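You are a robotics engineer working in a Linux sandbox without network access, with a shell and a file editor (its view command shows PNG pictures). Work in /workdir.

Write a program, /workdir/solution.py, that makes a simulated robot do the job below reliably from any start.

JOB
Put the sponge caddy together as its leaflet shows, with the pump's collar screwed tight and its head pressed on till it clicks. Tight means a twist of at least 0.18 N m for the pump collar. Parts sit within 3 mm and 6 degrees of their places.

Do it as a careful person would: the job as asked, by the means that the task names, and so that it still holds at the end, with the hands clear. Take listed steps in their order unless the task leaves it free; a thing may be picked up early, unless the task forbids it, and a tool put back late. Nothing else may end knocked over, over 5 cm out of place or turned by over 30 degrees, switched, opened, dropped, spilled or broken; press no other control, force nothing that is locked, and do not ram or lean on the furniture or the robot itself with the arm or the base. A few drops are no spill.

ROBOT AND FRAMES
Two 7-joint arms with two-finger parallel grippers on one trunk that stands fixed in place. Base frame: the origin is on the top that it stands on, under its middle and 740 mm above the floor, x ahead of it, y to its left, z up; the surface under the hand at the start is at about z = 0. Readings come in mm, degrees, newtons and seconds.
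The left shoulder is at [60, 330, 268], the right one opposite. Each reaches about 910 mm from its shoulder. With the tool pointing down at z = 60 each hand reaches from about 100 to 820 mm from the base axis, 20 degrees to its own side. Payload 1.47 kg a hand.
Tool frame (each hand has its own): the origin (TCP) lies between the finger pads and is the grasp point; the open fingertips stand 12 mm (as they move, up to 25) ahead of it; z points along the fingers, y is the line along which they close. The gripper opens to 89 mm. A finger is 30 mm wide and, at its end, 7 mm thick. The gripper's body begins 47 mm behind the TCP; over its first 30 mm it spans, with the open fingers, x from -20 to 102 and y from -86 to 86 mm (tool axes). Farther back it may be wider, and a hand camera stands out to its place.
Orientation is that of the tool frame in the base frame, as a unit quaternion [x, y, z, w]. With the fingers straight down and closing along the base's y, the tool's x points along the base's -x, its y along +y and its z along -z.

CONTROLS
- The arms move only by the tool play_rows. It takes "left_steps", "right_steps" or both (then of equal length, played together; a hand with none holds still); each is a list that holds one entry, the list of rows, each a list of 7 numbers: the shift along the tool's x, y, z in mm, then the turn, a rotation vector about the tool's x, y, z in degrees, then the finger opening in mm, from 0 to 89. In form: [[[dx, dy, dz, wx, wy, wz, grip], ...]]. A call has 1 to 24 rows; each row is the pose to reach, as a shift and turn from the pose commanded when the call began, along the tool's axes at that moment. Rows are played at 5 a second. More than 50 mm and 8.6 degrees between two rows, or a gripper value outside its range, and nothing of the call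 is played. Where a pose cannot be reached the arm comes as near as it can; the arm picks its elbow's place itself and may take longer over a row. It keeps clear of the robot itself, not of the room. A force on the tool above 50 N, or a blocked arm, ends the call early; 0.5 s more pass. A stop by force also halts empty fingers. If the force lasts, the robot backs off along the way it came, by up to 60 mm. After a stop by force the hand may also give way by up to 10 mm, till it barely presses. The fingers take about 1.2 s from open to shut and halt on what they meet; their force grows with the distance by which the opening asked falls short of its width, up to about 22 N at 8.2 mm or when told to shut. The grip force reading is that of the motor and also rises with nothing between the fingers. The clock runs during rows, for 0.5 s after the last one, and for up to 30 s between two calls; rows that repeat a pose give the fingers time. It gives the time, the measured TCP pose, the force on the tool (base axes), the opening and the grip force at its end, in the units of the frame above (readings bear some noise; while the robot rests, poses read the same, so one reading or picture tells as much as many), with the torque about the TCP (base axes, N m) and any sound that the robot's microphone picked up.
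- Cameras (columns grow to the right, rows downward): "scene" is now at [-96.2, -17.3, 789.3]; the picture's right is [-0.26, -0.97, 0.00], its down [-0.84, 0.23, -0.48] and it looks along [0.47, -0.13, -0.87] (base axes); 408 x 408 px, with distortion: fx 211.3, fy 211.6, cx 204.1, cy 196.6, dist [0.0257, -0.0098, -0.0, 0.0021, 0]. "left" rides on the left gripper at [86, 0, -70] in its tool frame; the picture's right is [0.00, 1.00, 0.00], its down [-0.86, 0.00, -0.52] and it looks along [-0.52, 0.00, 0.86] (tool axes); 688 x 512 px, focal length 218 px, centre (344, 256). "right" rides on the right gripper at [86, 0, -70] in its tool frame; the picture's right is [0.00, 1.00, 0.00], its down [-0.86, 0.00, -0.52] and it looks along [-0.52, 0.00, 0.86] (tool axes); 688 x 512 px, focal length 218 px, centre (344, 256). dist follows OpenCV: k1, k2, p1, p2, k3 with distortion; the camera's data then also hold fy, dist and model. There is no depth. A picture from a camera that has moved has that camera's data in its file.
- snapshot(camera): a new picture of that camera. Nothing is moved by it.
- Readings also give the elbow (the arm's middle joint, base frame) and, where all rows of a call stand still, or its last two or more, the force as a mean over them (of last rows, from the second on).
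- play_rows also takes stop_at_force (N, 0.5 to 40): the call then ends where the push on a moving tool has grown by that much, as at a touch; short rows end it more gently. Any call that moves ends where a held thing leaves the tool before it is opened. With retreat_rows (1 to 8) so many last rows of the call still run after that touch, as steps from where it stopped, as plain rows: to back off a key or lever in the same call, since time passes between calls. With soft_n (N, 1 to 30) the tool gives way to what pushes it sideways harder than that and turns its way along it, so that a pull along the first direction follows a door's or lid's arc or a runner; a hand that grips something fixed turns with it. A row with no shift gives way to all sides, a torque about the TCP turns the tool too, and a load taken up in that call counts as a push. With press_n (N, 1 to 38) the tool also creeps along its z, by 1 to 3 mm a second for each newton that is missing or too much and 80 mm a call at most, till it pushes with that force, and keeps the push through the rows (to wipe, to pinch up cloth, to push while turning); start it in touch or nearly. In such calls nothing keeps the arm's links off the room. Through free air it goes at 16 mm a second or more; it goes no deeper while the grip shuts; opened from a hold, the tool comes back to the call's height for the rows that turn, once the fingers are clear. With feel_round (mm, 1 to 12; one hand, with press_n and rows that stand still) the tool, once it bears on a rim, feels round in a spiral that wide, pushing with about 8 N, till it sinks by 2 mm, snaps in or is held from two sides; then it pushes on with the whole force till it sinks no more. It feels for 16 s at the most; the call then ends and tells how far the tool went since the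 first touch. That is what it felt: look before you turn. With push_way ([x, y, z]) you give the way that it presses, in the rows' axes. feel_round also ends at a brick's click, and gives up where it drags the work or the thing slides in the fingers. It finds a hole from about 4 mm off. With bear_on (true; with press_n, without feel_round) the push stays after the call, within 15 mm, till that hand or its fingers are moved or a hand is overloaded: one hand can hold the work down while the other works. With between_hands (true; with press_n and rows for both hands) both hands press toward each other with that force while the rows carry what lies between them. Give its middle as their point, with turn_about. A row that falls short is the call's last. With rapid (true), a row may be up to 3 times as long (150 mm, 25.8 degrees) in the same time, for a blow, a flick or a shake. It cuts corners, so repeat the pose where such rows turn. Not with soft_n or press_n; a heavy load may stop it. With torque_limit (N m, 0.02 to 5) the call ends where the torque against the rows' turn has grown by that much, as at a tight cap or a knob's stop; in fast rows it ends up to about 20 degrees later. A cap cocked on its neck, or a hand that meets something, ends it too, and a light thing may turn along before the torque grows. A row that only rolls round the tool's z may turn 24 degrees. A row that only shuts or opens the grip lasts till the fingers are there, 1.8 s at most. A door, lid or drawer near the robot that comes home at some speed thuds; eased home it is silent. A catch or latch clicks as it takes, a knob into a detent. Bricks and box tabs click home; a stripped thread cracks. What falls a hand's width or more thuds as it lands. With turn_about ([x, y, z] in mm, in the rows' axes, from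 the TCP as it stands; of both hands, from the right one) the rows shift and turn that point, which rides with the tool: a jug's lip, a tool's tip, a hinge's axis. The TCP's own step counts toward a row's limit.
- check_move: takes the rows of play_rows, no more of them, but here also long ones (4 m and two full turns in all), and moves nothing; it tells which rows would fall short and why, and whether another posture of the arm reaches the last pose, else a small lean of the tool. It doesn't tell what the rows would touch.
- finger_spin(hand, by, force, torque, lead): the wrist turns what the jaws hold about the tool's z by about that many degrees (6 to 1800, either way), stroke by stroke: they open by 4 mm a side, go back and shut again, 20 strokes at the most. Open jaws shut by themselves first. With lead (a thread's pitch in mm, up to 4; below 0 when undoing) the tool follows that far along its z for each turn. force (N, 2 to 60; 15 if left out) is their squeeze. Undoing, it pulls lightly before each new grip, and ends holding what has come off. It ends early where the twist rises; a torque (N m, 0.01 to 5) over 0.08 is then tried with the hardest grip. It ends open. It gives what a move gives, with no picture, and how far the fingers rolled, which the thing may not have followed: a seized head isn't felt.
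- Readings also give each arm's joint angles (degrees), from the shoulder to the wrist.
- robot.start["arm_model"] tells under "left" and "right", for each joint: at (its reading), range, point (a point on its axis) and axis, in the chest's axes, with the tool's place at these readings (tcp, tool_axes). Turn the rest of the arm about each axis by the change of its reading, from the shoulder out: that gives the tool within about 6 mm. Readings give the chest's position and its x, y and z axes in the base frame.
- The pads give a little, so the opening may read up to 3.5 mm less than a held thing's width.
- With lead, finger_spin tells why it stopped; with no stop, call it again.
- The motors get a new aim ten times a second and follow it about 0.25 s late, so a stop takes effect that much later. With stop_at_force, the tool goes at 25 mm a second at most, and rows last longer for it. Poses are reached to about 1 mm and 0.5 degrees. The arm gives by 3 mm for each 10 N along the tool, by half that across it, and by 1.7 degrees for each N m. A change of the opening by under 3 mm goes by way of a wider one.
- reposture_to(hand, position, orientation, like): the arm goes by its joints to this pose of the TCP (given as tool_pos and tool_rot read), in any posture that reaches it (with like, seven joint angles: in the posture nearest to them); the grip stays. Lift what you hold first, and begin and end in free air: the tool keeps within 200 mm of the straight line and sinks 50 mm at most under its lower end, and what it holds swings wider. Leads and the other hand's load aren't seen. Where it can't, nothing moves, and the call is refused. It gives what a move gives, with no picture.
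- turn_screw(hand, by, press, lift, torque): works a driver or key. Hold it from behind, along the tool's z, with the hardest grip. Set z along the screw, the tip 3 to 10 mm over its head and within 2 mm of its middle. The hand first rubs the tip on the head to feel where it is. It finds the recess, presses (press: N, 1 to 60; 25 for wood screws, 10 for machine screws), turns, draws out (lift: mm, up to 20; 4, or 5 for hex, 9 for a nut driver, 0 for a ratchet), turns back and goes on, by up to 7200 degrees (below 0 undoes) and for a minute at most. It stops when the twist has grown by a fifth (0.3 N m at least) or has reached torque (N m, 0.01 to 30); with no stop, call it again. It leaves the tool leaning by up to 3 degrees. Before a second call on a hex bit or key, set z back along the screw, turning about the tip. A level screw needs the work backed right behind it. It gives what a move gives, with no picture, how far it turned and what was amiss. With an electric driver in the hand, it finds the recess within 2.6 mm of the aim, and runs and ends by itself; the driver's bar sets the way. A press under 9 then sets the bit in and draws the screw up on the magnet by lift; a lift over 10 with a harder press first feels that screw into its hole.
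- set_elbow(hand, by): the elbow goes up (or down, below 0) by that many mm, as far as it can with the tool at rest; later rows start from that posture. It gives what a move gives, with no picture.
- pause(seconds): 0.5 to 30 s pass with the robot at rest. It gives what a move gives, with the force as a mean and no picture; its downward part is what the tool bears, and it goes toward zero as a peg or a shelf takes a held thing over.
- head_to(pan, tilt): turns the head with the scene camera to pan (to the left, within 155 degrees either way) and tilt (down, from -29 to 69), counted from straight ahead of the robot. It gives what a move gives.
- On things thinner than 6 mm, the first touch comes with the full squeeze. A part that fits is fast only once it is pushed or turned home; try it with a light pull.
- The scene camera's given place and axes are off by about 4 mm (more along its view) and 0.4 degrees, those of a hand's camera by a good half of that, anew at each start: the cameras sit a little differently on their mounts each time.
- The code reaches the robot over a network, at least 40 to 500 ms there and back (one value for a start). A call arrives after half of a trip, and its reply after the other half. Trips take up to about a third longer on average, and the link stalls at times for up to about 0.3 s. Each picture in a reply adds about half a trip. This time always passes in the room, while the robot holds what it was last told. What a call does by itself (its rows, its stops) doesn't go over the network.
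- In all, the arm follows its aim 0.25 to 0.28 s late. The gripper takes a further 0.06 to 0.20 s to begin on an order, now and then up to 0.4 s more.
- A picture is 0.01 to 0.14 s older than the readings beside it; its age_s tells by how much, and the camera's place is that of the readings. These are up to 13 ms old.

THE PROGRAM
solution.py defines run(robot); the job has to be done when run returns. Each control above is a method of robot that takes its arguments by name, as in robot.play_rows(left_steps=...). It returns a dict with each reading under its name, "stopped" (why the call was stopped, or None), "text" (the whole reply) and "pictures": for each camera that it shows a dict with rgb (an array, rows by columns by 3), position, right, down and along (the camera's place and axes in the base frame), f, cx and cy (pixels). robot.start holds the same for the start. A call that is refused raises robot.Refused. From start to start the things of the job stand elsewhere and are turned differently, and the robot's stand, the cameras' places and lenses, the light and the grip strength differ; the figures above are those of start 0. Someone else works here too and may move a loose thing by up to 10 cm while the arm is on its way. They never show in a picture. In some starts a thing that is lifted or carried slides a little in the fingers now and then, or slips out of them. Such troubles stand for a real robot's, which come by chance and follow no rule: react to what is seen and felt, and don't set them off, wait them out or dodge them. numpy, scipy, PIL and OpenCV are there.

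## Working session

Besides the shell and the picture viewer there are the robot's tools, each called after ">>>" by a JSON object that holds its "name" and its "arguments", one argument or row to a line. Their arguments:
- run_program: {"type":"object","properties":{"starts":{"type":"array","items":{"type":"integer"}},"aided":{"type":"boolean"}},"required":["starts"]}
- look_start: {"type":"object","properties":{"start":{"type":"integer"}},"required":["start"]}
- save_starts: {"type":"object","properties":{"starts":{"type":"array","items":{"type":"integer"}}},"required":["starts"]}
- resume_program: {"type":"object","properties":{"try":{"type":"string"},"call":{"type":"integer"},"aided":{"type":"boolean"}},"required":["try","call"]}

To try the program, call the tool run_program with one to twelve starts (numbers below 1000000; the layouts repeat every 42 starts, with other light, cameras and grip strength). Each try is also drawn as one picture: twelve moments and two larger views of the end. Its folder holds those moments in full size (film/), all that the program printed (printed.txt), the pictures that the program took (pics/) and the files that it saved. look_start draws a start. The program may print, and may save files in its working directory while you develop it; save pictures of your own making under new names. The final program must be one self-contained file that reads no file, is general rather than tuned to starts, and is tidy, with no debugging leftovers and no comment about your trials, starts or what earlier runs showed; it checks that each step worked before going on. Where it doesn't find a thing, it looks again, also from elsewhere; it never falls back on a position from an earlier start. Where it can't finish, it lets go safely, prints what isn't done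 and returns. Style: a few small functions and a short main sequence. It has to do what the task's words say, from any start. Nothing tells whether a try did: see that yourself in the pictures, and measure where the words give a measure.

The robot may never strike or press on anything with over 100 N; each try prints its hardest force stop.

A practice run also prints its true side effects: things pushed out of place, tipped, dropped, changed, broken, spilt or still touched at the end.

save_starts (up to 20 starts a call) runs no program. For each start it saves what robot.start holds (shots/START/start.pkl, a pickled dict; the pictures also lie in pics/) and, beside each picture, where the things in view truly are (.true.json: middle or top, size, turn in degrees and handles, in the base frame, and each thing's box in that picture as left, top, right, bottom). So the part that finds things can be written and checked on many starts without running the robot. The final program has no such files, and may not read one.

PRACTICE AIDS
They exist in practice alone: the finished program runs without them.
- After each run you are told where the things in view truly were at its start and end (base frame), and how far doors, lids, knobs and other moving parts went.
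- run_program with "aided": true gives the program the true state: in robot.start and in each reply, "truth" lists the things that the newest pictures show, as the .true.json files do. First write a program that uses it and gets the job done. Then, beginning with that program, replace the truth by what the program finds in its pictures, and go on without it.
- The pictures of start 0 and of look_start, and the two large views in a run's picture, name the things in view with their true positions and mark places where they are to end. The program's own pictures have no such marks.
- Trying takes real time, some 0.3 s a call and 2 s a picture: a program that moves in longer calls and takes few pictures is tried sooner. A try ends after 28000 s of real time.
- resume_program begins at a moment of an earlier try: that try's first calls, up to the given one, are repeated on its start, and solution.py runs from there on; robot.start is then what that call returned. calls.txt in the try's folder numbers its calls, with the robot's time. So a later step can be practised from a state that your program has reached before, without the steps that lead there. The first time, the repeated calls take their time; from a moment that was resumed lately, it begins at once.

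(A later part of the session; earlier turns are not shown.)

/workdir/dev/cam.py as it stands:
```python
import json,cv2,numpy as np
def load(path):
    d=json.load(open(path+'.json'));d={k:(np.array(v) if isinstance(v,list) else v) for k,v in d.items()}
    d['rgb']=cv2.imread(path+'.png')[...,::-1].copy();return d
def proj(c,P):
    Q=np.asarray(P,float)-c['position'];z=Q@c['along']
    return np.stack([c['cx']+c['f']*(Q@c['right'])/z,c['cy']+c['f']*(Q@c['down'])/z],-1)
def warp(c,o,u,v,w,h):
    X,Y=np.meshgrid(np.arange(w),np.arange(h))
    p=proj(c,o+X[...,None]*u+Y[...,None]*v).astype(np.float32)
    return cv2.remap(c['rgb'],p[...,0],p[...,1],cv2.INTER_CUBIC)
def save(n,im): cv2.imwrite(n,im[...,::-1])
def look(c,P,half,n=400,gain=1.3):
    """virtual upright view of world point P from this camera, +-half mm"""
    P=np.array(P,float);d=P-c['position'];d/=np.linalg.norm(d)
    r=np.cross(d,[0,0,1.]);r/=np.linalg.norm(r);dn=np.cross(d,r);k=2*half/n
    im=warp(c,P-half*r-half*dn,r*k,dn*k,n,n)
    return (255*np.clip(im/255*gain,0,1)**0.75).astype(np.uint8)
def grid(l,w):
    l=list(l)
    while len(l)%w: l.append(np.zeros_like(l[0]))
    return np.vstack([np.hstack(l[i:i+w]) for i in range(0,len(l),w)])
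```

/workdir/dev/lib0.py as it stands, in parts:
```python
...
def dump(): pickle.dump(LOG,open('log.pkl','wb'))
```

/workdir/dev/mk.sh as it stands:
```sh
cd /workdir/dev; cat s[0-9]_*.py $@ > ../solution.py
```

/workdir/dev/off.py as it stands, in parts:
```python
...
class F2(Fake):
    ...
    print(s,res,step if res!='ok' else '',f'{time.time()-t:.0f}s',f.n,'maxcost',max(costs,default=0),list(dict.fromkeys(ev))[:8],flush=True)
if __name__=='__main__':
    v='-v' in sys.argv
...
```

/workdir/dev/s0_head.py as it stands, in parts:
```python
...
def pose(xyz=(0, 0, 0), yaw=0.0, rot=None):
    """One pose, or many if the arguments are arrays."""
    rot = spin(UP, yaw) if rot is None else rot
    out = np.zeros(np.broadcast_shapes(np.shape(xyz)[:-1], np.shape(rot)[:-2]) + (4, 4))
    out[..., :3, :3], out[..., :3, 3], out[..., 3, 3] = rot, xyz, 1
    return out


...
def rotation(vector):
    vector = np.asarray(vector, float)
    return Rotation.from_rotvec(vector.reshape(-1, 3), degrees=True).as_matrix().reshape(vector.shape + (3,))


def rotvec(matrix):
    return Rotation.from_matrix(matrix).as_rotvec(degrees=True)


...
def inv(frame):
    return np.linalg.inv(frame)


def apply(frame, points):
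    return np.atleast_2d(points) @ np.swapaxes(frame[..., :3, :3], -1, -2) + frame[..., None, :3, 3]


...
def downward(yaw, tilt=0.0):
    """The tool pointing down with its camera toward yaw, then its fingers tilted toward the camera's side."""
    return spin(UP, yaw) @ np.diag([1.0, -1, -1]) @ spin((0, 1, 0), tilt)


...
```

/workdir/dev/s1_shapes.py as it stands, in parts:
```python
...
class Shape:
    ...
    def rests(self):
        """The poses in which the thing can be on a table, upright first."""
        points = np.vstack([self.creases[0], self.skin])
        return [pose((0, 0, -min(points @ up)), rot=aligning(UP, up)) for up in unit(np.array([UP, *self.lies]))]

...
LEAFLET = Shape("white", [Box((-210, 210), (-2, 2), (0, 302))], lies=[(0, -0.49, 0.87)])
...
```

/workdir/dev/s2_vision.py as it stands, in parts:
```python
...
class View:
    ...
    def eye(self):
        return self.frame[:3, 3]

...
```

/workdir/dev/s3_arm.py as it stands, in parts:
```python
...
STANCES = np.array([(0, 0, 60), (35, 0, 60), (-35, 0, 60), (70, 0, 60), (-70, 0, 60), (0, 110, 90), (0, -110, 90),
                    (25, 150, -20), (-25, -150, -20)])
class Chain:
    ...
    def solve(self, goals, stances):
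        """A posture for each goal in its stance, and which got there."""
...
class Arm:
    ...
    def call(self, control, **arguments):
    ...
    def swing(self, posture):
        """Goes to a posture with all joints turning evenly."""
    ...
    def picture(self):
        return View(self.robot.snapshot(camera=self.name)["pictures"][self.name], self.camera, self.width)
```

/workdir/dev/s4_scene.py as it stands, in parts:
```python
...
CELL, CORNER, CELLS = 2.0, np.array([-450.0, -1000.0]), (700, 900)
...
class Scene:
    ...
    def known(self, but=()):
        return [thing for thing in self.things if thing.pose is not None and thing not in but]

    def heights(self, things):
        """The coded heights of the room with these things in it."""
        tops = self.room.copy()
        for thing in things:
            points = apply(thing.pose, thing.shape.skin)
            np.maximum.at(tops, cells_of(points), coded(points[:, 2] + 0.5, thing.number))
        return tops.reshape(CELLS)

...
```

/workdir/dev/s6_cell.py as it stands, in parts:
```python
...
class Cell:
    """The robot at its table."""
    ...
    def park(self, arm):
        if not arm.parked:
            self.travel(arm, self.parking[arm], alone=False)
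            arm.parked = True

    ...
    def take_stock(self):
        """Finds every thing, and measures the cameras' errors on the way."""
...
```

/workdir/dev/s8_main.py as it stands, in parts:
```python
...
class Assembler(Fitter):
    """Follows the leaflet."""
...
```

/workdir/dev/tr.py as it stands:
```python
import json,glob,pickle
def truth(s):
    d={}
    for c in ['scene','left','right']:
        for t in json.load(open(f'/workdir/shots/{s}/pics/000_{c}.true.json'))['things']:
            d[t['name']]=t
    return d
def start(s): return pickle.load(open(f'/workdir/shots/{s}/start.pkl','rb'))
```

View /workdir/start0/pics/000_scene.png

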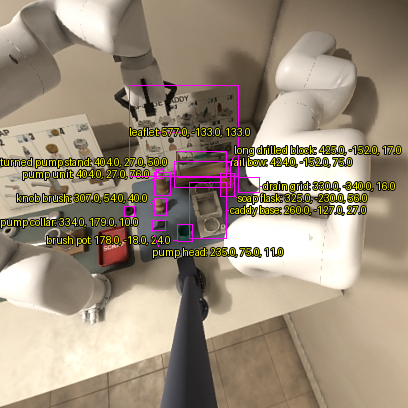

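View /workdir/dev/leaf.png

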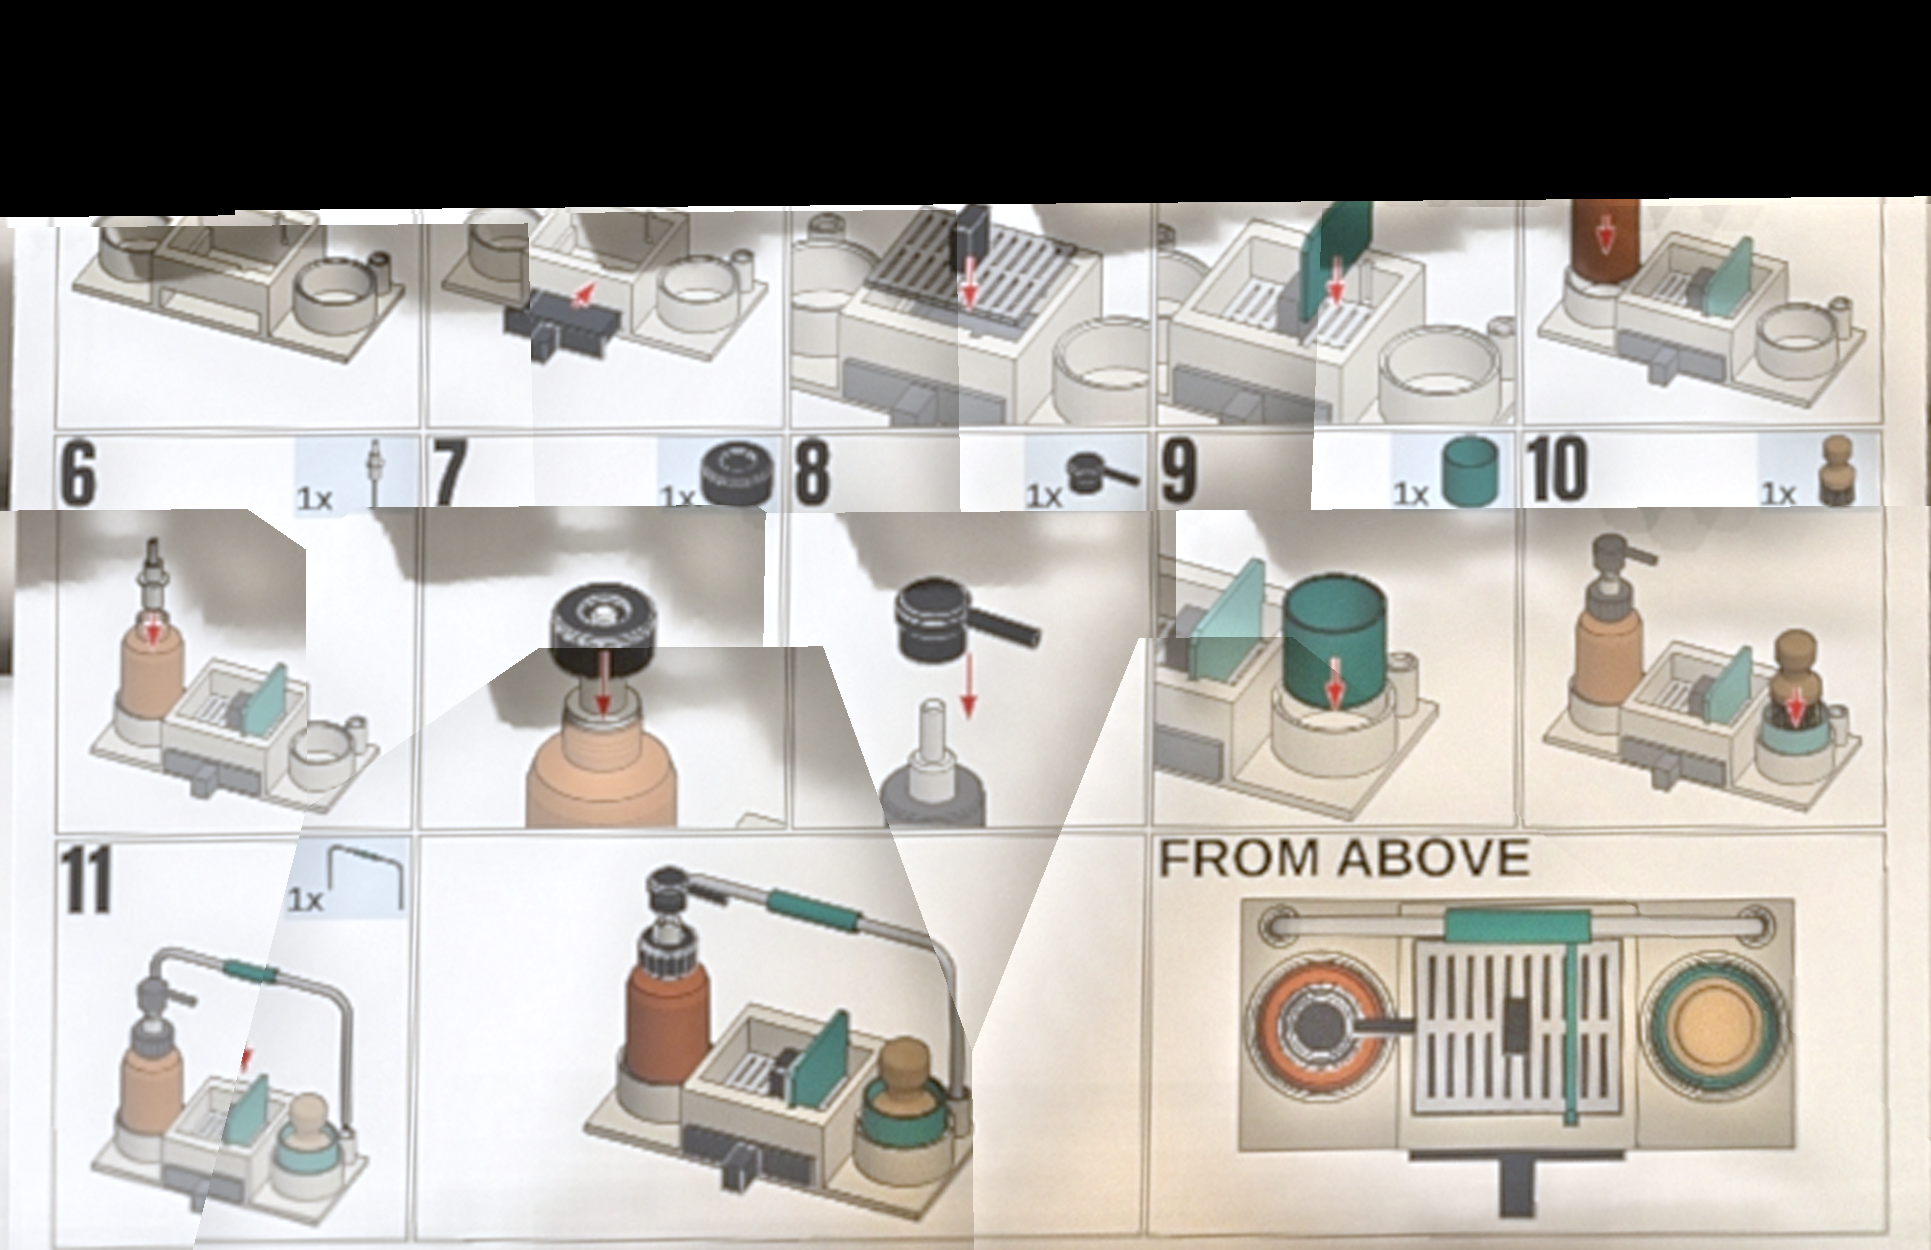

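```bash
cd /workdir; ls runs; ls runs/020*; cat runs/020*/printed.txt | head -50; ls runs/019*/pics | head -100; head -c 1500 shots/2/pics/000_left.true.json
```

```text
004_start0
005_start0
006_start27
007_start27
008_start27
009_start27
010_start27
011_start27
012_start27
013_start27
014_start27
015_start27
016_start27
017_start27
018_start0
018_start13
018_start2
018_start27
018_start37
018_start5
019_start2
020_start2
calls.txt
film
film.png
pics
printed.txt
solution.py
still mean [-0.01  0.61 -0.1   0.11  0.01  0.23] sd [0. 0. 0. 0. 0. 0.]
[[ 0.49  0.14 -0.11 -0.26 -0.51  0.14 -0.11  0.35]
 [-0.17 -0.19 -0.19 -0.17 -0.17  0.5   0.5   1.03]
 [-0.2  -0.1  -0.1  -0.1  -0.1   0.1   0.1   0.1 ]]
[[-0.46 -0.11  0.14  0.39  0.64 -0.54 -0.29 -0.04]
 [ 0.74  0.76  0.76  0.76  0.76  0.81  0.81  0.81]
 [ 0.1   0.1   0.1   0.1   0.1   0.3   0.2   0.2 ]]
direct mean [0.16 0.32 0.27 0.11 0.01 0.23] sd [0.53 0.36 0.3  0.   0.   0.  ]
from above 4 mean [0.41 0.16 0.04 0.11 0.01 0.23] sd [0.44 0.23 0.42 0.   0.   0.  ]
from above 10 mean [ 0.14  0.03 -0.    0.11  0.01  0.23] sd [0.33 0.46 0.39 0.   0.   0.  ]
spiral mean [0.22 0.13 0.11 0.11 0.01 0.23] sd [0.43 0.45 0.21 0.   0.   0.  ]
guarded mean [-0.19  0.42 -0.16  0.11  0.01  0.23] sd [0.27 0.37 0.37 0.   0.   0.  ]
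[[-1.28 -1.09 -0.85  0.13  0.07 -0.52 -0.66 -0.26]
 [ 0.05  0.08 -0.18 -0.61  0.8   0.09  0.27  0.24]
 [ 0.46  0.36 -0.14  0.16  0.16  0.46 -0.64  0.06]]
[[-0.26, 0.24, -0.04], [-0.26, 0.24, -0.04], [-0.26, 0.24, -0.04]]
000_left.json
000_left.png
000_right.json
000_right.png
000_scene.json
000_scene.png
007_right.json
007_right.png
009_right.json
009_right.png
013_right.json
013_right.png
015_right.json
015_right.png
019_right.json
019_right.png
021_right.json
021_right.png
025_right.json
025_right.png
027_right.json
027_right.png
035_left.json
035_left.png
049_left.json
049_left.png
051_left.json
051_left.png
061_left.json
061_left.png
069_right.json
069_right.png
082_right.json
082_right.png
084_right.json
084_right.png
092_right.json
092_right.png
095_right.json
095_right.png
104_right.json
104_right.png
109_right.json
109_right.png
121_right.json
121_right.png
{"time_s": 0.0, "things": [{"name": "caddy base", "centre": [422.0, -379.0, 27.0], "size": [228.0, 102.0, 54.0], "yaw": -90.0, "tilt": 0, "foot_top_z": [0.0, 54.0], "box": [110, 169, 248, 231]}, {"name": "drip pan", "centre": [164.0, -459.0, 11.0], "size": [88.0, 113.0, 21.0], "yaw": -73.0, "tilt": 0, "foot_top_z": [0.0, 21.0], "box": [12, 0, 109, 69]}, {"name": "drain grid", "centre": [374.0, -601.0, 16.0], "size": [84.0, 70.0, 32.0], "yaw": 125.0, "tilt": 0, "foot_top_z": [0.0, 32.0], "box": [23, 139, 87, 200]}, {"name": "sponge divider", "centre": [488.0, -586.0, 30.0], "size": [4.0, 80.0, 50.0], "yaw": -78.0, "tilt": 0, "foot_top_z": [5.0, 55.0], "box": [57, 211, 112, 255]}, {"name": "soap flask", "centre": [206.0, -324.0, 56.0], "size": [52.0, 52.0, 112.0], "yaw": -59.0, "tilt": 0, "foot_top_z": [0.0, 112.0], "box": [77, 0, 186, 72]}, {"name": "pump unit", "centre": [535.0, -206.0, 76.0], "size": [26.0, 26.0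, 132.0], "yaw": -101.0, "tilt": 0, "foot_top_z": [10.0, 142.0], "box": [259, 267, 276, 288]}, {"name": "brush pot", "centre": [493.0, -65.0, 24.0], "size": [52.0, 52.0, 48.0], "yaw": -86.0, "tilt": 0, "foot_top_z": [0.0, 48.0], "box": [331, 218, 358, 251]}, {"name": "knob brush", "centre": [294.0, -378.0, 40.0], "size": [41.0, 41.0, 80.0], "yaw": -42.0, "tilt": 0, "foot_top_z": [0.0, 80.0], "box": [105, 103, 170, 134]}, {"name": "rail bow", "centre": [524.0, -410.0, 75.0], "size": [207.0, 14.0, 142.0], "yaw": -90.0, "tilt": 1, "foot_top_z": [4.0, 146.0], "box": [83, 
```

```bash
cd /workdir/dev; python3 -c "
import tr
for k,v in tr.truth(2).items(): print(k,v['centre'],v['yaw'])
"
cat > p4.py <<'EOF'


def run(robot):
    import pickle
    cell = Cell(robot);a=cell.right
    cell.park(cell.left)
    T=pose((520,-300,300),rot=downward(180,-45))
    q=a.chain.solve(T[None],STANCES[:1])[0][0]
    T=pose((560,-300,290),rot=downward(0,20))
    q=a.chain.solve(T[None],STANCES[:1])[0][0];a.swing(q)
    rng=np.random.default_rng(1)
    C=[a.tool.copy()];log=[]
    def rows(R,**k):
        R=np.array(R,float);R=np.c_[R,np.zeros((len(R),6-R.shape[1]))]
        a.call('play_rows',right_steps=[np.c_[R,np.full(len(R),89)].tolist()],**k)
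        C[0]=C[0]@pose(R[-1,:3],rot=rotation(R[-1,3:]))
        v=a.picture();log.append((C[0].copy(),a.tool.copy(),v.stated,v.rgb,a.posture))
    rows([[0,0,0]]*6)
    for _ in range(8): rows([[0,0.25,0]]*4)
    for _ in range(8): rows([[0,-0.25,0]]*4)
    for _ in range(8): rows([rng.normal(size=3)*(0.8,0.8,0.3)]*4)
    for _ in range(4): rows([[0,0,0,0,0,0.2]]*4)
    for _ in range(4): rows([[0,0,0,0,0.2,0]]*4)
    pickle.dump(log,open('log.pkl','wb'))
EOF
bash mk.sh p4.py
```

```text
caddy base [422.0, -379.0, 27.0] -90.0
drip pan [164.0, -459.0, 11.0] -73.0
drain grid [374.0, -601.0, 16.0] 125.0
sponge divider [488.0, -586.0, 30.0] -78.0
soap flask [206.0, -324.0, 56.0] -59.0
pump unit [535.0, -206.0, 76.0] -101.0
brush pot [493.0, -65.0, 24.0] -86.0
knob brush [294.0, -378.0, 40.0] -42.0
rail bow [524.0, -410.0, 75.0] -90.0
pump collar [411.0, -73.0, 10.0] -92.0
pump head [241.0, -236.0, 11.0] -108.0
scrap tray [305.0, 0.0, 11.0] 0.0
turned pump stand [535.0, -206.0, 50.0] -101.0
slotted block [488.0, -586.0, 11.0] -78.0
```

>>> {"name": "run_program", "arguments": {
  "starts": [2]
}}

```text
start 2: the program ran to its end; ended at 65 s after 69 calls; force stops 0; side effects: none; picture: runs/021_start2/film.png
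truly, at the start (base frame, mm): caddy base middle [422.0, -379.0, 27.0], turned -90.0 degrees; drip pan middle [164.0, -459.0, 11.0], turned -73.0 degrees; drain grid middle [374.0, -601.0, 16.0], turned 125.0 degrees; sponge divider middle [488.0, -586.0, 30.0], turned -78.0 degrees; soap flask middle [206.0, -324.0, 56.0], turned -59.0 degrees; pump unit middle [535.0, -206.0, 76.0], turned -101.0 degrees; brush pot middle [493.0, -65.0, 24.0], turned -86.0 degrees; knob brush middle [294.0, -378.0, 40.0], turned -42.0 degrees; rail bow middle [524.0, -410.0, 75.0], turned -90.0 degrees; pump collar middle [411.0, -73.0, 10.0], turned -92.0 degrees; pump head middle [241.0, -236.0, 11.0], turned -108.0 degrees; scrap tray middle [305.0, 0.0, 11.0], turned 0.0 degrees; turned pump stand middle [535.0, -206.0, 50.0], turned -101.0 degrees; slotted block middle [488.0, -586.0, 11.0], turned -78.0 degrees
truly, at the end (base frame, mm): caddy base middle [422.0, -379.0, 27.0], turned -90.0 degrees; drip pan middle [164.0, -459.0, 11.0], turned -73.0 degrees; drain grid middle [374.0, -601.0, 16.0], turned 125.0 degrees; sponge divider middle [488.0, -586.0, 30.0], turned -78.0 degrees; soap flask middle [206.0, -324.0, 56.0], turned -59.0 degrees; pump unit middle [535.0, -206.0, 76.0], turned -101.0 degrees; brush pot middle [493.0, -65.0, 24.0], turned -86.0 degrees; knob brush middle [294.0, -378.0, 40.0], turned -42.0 degrees; rail bow middle [524.0, -410.0, 75.0], turned -90.0 degrees; pump collar middle [411.0, -73.0, 10.0], turned -92.0 degrees; pump head middle [241.0, -236.0, 11.0], turned -108.0 degrees; leaflet middle [687.0, -386.0, 133.0], turned -90.0 degrees; turned pump stand middle [535.0, -206.0, 50.0], turned -101.0 degrees; long drilled block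 middle [525.0, -410.0, 17.0], turned -90.0 degrees; slotted block middle [488.0, -586.0, 11.0], turned -78.0 degrees
```

```bash
cd /workdir/dev; cat > t12.py <<'EOF'
from dv import *
from scipy.optimize import least_squares
log=pickle.load(open('/workdir/runs/021_start2/log.pkl','rb'))
cv2.imwrite('a.png',log[0][3][...,::-1])
g=[cv2.cvtColor(l[3],cv2.COLOR_RGB2GRAY) for l in log]
m=np.zeros_like(g[0]);m[20:380,20:-20]=255
P=cv2.goodFeaturesToTrack(g[0],400,0.02,6,mask=m)
F=log[0][2]
rays=np.c_[(P[:,0]-(343.5,255.5))/218,np.ones(len(P))]
W=rays@F[:3,:3].T
LF=pose((687,-386,0),-90)@pose((0,-92,0))@LEAFLET.rests[1]
n=LF[:3,1];d1=((LF[:3,3]-F[:3,3])@n)/(W@n);d0=-F[2,3]/W[:,2]
X1=F[:3,3]+W*d1[:,None];l=apply(inv(LF),X1)
on=(abs(l[:,0])<205)&(l[:,2]>5)&(l[:,2]<297)
print(len(P),on.sum(),np.median(d1[on]))
P,X=P[on],rays[on]*d1[on,None]
mount=inv(log[0][1])@log[0][2]
for k,(C,T,S,rgb,q) in enumerate(log):
    Q,st,e=cv2.calcOpticalFlowPyrLK(g[0],g[k],P,None,winSize=(15,15),maxLevel=1)
    def res(x):
        L=apply(inv(pose(x[:3],rot=rotation(x[3:]))),X);return (L[:,:2]/L[:,2:]*218+(343.5,255.5)-Q[:,0]).ravel()
    r=least_squares(res,np.zeros(6),loss='cauchy',f_scale=0.1);x=r.x
    def rel(A,B): D=inv(A)@B;return np.r_[D[:3,3],rotvec(D[:3,:3])]
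    true=rel(np.eye(4),mount@pose(x[:3],rot=rotation(x[3:]))@inv(mount))
    print(k,'cmd',rel(log[0][0],C),'pic',true,'read',rel(log[0][1],T)[:3],'cam',rel(log[0][2]@inv(mount),S@inv(mount)))
EOF
python3 t12.py
```

```text
400 279 189.86019824067688
0 cmd [ 0. -0. -0.  0.  0.  0.] pic [ 0.  0.  0. -0.  0.  0.] read [-0.  0.  0.] cam [-0. -0.  0. -0. -0. -0.]
1 cmd [0.   0.25 0.   0.   0.   0.  ] pic [-0.01  0.03  0.    0.01  0.    0.  ] read [-0.  0.  0.] cam [-0. -0.  0. -0. -0. -0.]
2 cmd [0.  0.5 0.  0.  0.  0. ] pic [ 0.01  0.04 -0.01  0.01  0.    0.  ] read [-0.  0.  0.] cam [ 0. -0.  0. -0.  0.  0.]
3 cmd [0.   0.75 0.   0.   0.   0.  ] pic [-0.61  0.91 -0.03  0.02  0.02 -0.01] read [-0.78  1.2  -0.18] cam [-0.48  0.91  0.47 -0.02  0.01  0.01]
4 cmd [0. 1. 0. 0. 0. 0.] pic [-0.6   0.88 -0.05  0.01  0.02 -0.01] read [-0.78  1.2  -0.18] cam [-0.48  0.91  0.47 -0.02  0.01  0.01]
5 cmd [0.   1.25 0.   0.   0.   0.  ] pic [-0.62  0.93 -0.04  0.03  0.03 -0.01] read [-0.78  1.2  -0.18] cam [-0.48  0.91  0.47 -0.02  0.01  0.01]
6 cmd [0.  1.5 0.  0.  0.  0. ] pic [-0.6   0.89 -0.04  0.02  0.02 -0.01] read [-0.78  1.2  -0.18] cam [-0.48  0.91  0.47 -0.02  0.01  0.01]
7 cmd [0.   1.75 0.   0.   0.   0.  ] pic [-0.62  0.92 -0.04  0.03  0.03 -0.01] read [-0.78  1.2  -0.18] cam [-0.48  0.91  0.47 -0.02  0.01  0.01]
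8 cmd [0. 2. 0. 0. 0. 0.] pic [-0.61  0.93 -0.04  0.03  0.03 -0.01] read [-0.78  1.2  -0.18] cam [-0.48  0.91  0.47 -0.02  0.01  0.01]
9 cmd [0.   1.75 0.   0.   0.   0.  ] pic [-0.61  0.9  -0.04  0.02  0.02 -0.01] read [-0.78  1.2  -0.18] cam [-0.48  0.91  0.47 -0.02  0.01  0.01]
10 cmd [0.  1.5 0.  0.  0.  0. ] pic [-0.6   0.88 -0.05  0.01  0.02 -0.01] read [-0.78  1.2  -0.18] cam [-0.48  0.91  0.47 -0.02  0.01  0.01]
11 cmd [0.   1.25 0.   0.   0.   0.  ] pic [ 0.26  1.42  0.25  0.01  0.   -0.  ] read [0.28 1.3  0.1 ] cam [ 0.65  1.33  0.36 -0.01  0.02 -0.01]
12 cmd [0. 1. 0. 0. 0. 0.] pic [ 0.27  1.41  0.24  0.01 -0.   -0.01] read [0.28 1.3  0.1 ] cam [ 0.55  1.33  0.33 -0.01  0.02 -0.01]
13 cmd [0.   0.75 0.   0.   0.   0.  ] pic [-0.62  0.85  0.    0.01  0.01 -0.01] read [-0.75  0.9  -0.28] cam [-0.45  0.89  0.37 -0.    0.    0.01]
14 cmd [0.  0.5 0.  0.  0.  0. ] pic [-0.63  0.89  0.    0.03  0.02 -0.01] read [-0.75  0.8  -0.28] cam [-0.45  0.89  0.37 -0.    0.    0.01]
15 cmd [0.   0.25 0.   0.   0.   0.  ] pic [-0.63  0.89 -0.01  0.03  0.02 -0.01] read [-0.75  0.9  -0.28] cam [-0.45  0.89  0.37 -0.    0.    0.01]
16 cmd [ 0. -0. -0.  0.  0.  0.] pic [-0.09 -0.09  0.18  0.01  0.01 -0.01] read [-0.09  0.   -0.03] cam [ 0.19 -0.1   0.08 -0.01  0.01  0.01]
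17 cmd [0.28 0.66 0.1  0.   0.   0.  ] pic [-0.13 -0.07  0.15  0.02  0.02 -0.01] read [-0.09  0.   -0.03] cam [ 0.19 -0.1   0.08 -0.01  0.01  0.01]
18 cmd [-0.77  1.38  0.23  0.    0.    0.  ] pic [-1.47  1.64  0.75  0.01  0.   -0.  ] read [-1.54  1.7   0.71] cam [-1.32  1.5   1.   -0.    0.    0.  ]
19 cmd [-1.2   1.85  0.34  0.    0.    0.  ] pic [-1.48  1.62  0.79 -0.01 -0.   -0.  ] read [-1.54  1.6   0.71] cam [-1.32  1.6   1.   -0.01  0.    0.01]
20 cmd [-0.96  1.87  0.51  0.    0.    0.  ] pic [-1.47  1.66  0.76  0.01 -0.   -0.  ] read [-1.54  1.7   0.71] cam [-1.32  1.5   1.   -0.    0.    0.  ]
21 cmd [-1.55  1.74  0.36  0.    0.    0.  ] pic [-2.28  1.74  0.63  0.01  0.01 -0.  ] read [-2.48  1.6   0.37] cam [-2.23  1.4   0.89 -0.01  0.01  0.01]
22 cmd [-1.07  1.77  0.27  0.    0.    0.  ] pic [-1.79  1.79  0.32 -0.    0.01 -0.01] read [-1.96  1.7   0.13] cam [-1.77  1.5   0.53 -0.01  0.01  0.01]
23 cmd [-1.7   1.56  0.28  0.    0.    0.  ] pic [-1.78  1.81  0.35  0.01  0.01  0.  ] read [-1.96  1.7   0.13] cam [-1.81  1.5   0.62 -0.01  0.01  0.01]
24 cmd [-1.92  2.6   0.58  0.    0.    0.  ] pic [-2.67  2.66  1.14 -0.    0.01 -0.  ] read [-2.81  2.51  0.99] cam [-2.59  2.51  1.29 -0.01  0.01  0.01]
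25 cmd [-1.92  2.6   0.58  0.    0.    0.2 ] pic [-2.72  2.68  1.2   0.01  0.01 -0.  ] read [-2.84  2.51  1.09] cam [-2.6   2.41  1.28 -0.01  0.    0.01]
26 cmd [-1.92  2.6   0.58  0.    0.    0.4 ] pic [-2.21  1.77  1.44 -0.01  0.   -0.  ] read [-2.06  1.6   1.27] cam [-1.95  1.41  1.52 -0.03 -0.01  0.02]
27 cmd [-1.92  2.6   0.58  0.   -0.    0.6 ] pic [-1.41  2.28  1.74 -0.18  0.01  0.46] read [-1.47  2.6   1.7 ] cam [-1.1   2.11  1.83 -0.19 -0.01  0.48]
28 cmd [-1.92  2.6   0.58  0.    0.    0.8 ] pic [-1.93  3.17  1.51 -0.16  0.01  0.46] read [-2.   2.9  1.4] cam [-1.75  2.89  1.59 -0.17 -0.01  0.48]
29 cmd [-1.92  2.6   0.58 -0.    0.2   0.8 ] pic [-2.06  3.24  1.54  0.22  0.28  0.61] read [-2.03  2.9   1.49] cam [-1.93  3.02  1.7   0.21  0.27  0.62]
30 cmd [-1.92  2.6   0.58 -0.    0.4   0.8 ] pic [-2.05  3.27  1.55  0.24  0.29  0.61] read [-2.03  3.    1.49] cam [-1.94  3.02  1.69  0.21  0.27  0.62]
31 cmd [-1.92  2.6   0.58 -0.    0.6   0.8 ] pic [-1.39  2.28  0.58 -0.03  0.64  0.5 ] read [-1.5   2.1   0.62] cam [-1.15  2.18  0.77 -0.03  0.65  0.51]
32 cmd [-1.92  2.6   0.58 -0.01  0.8   0.8 ] pic [-1.35  2.26  0.56 -0.02  0.64  0.5 ] read [-1.5   2.1   0.62] cam [-1.15  2.08  0.77 -0.03  0.65  0.51]
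```

View /workdir/dev/a.png

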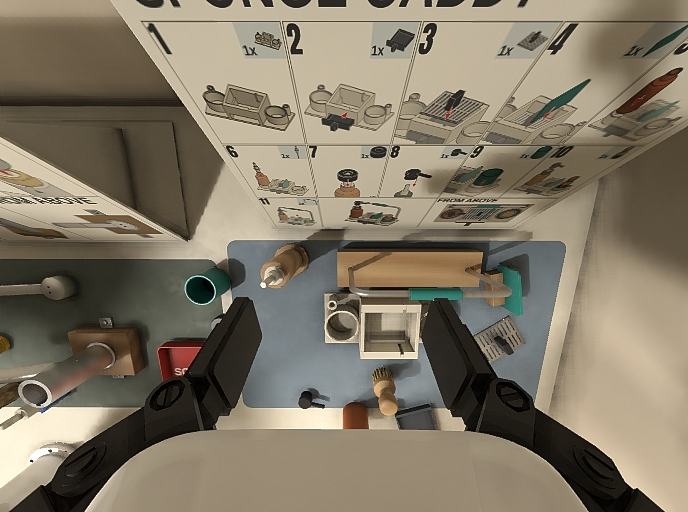

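```bash
cd /workdir/dev
cat > plan.py <<'EOF'
from off import *
def planview(s,things=None,scale=0.62):
    f=F2(s);f.s=s;f.held={}
    c=Assembler(f)
    try: c.take_stock()
    except Exception as e: print(s,e)
    H=(c.scene.heights(c.scene.known())//32/2)
    im=np.full(H.shape+(3,),255,np.uint8);v=H>0
    im[v]=np.c_[np.clip(220-H[v]*1.2,40,255),np.clip(220-H[v]*1.5,0,255),np.clip(220-H[v]*0.3,120,255)]
    im=cv2.resize(im,None,fx=2,fy=2,interpolation=cv2.INTER_NEAREST)
    px=lambda p:np.int32((p[...,:2]-CORNER)[...,::-1])
    b=c.things['base'].pose
    cv2.polylines(im,[px(apply(b,[(-44,-50,0),(44,-50,0),(44,-168,0),(-44,-168,0)]))],True,(255,0,0),2)
    cv2.circle(im,px(apply(b,(-81,0,0))[0]),12,(255,120,0),-1)
    cv2.polylines(im,[px(apply(c.scene.mat,[(-177,-305,0),(177,-305,0),(177,305,0),(-177,305,0)]))],True,(0,150,0),1)
    for a in c.arms:
        for r in(195,715): cv2.circle(im,px(a.chain.shoulder),r,(0,0,0),1)
    m=px(c.scene.mat[:3,3]);im=np.pad(im,((600,600),(600,600),(0,0)))[m[1]+600-480:m[1]+600+330,m[0]+600-400:m[0]+600+480][::-1,::-1].copy()
    im=cv2.resize(im,None,fx=scale,fy=scale,interpolation=cv2.INTER_AREA);cv2.putText(im,str(s),(5,25),0,0.9,(0,0,0),2)
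    return im
if __name__=='__main__':
    ims=[planview(int(a)) for a in sys.argv[1:]]
    while len(ims)%3: ims.append(ims[0]*0)
    cv2.imwrite('a.png',np.vstack([np.hstack(ims[i:i+3]) for i in range(0,len(ims),3)])[...,::-1])
EOF
python3 plan.py 4 5 7 9 24 26 28 33 35 41 0 32
```

```text
(no output)
```

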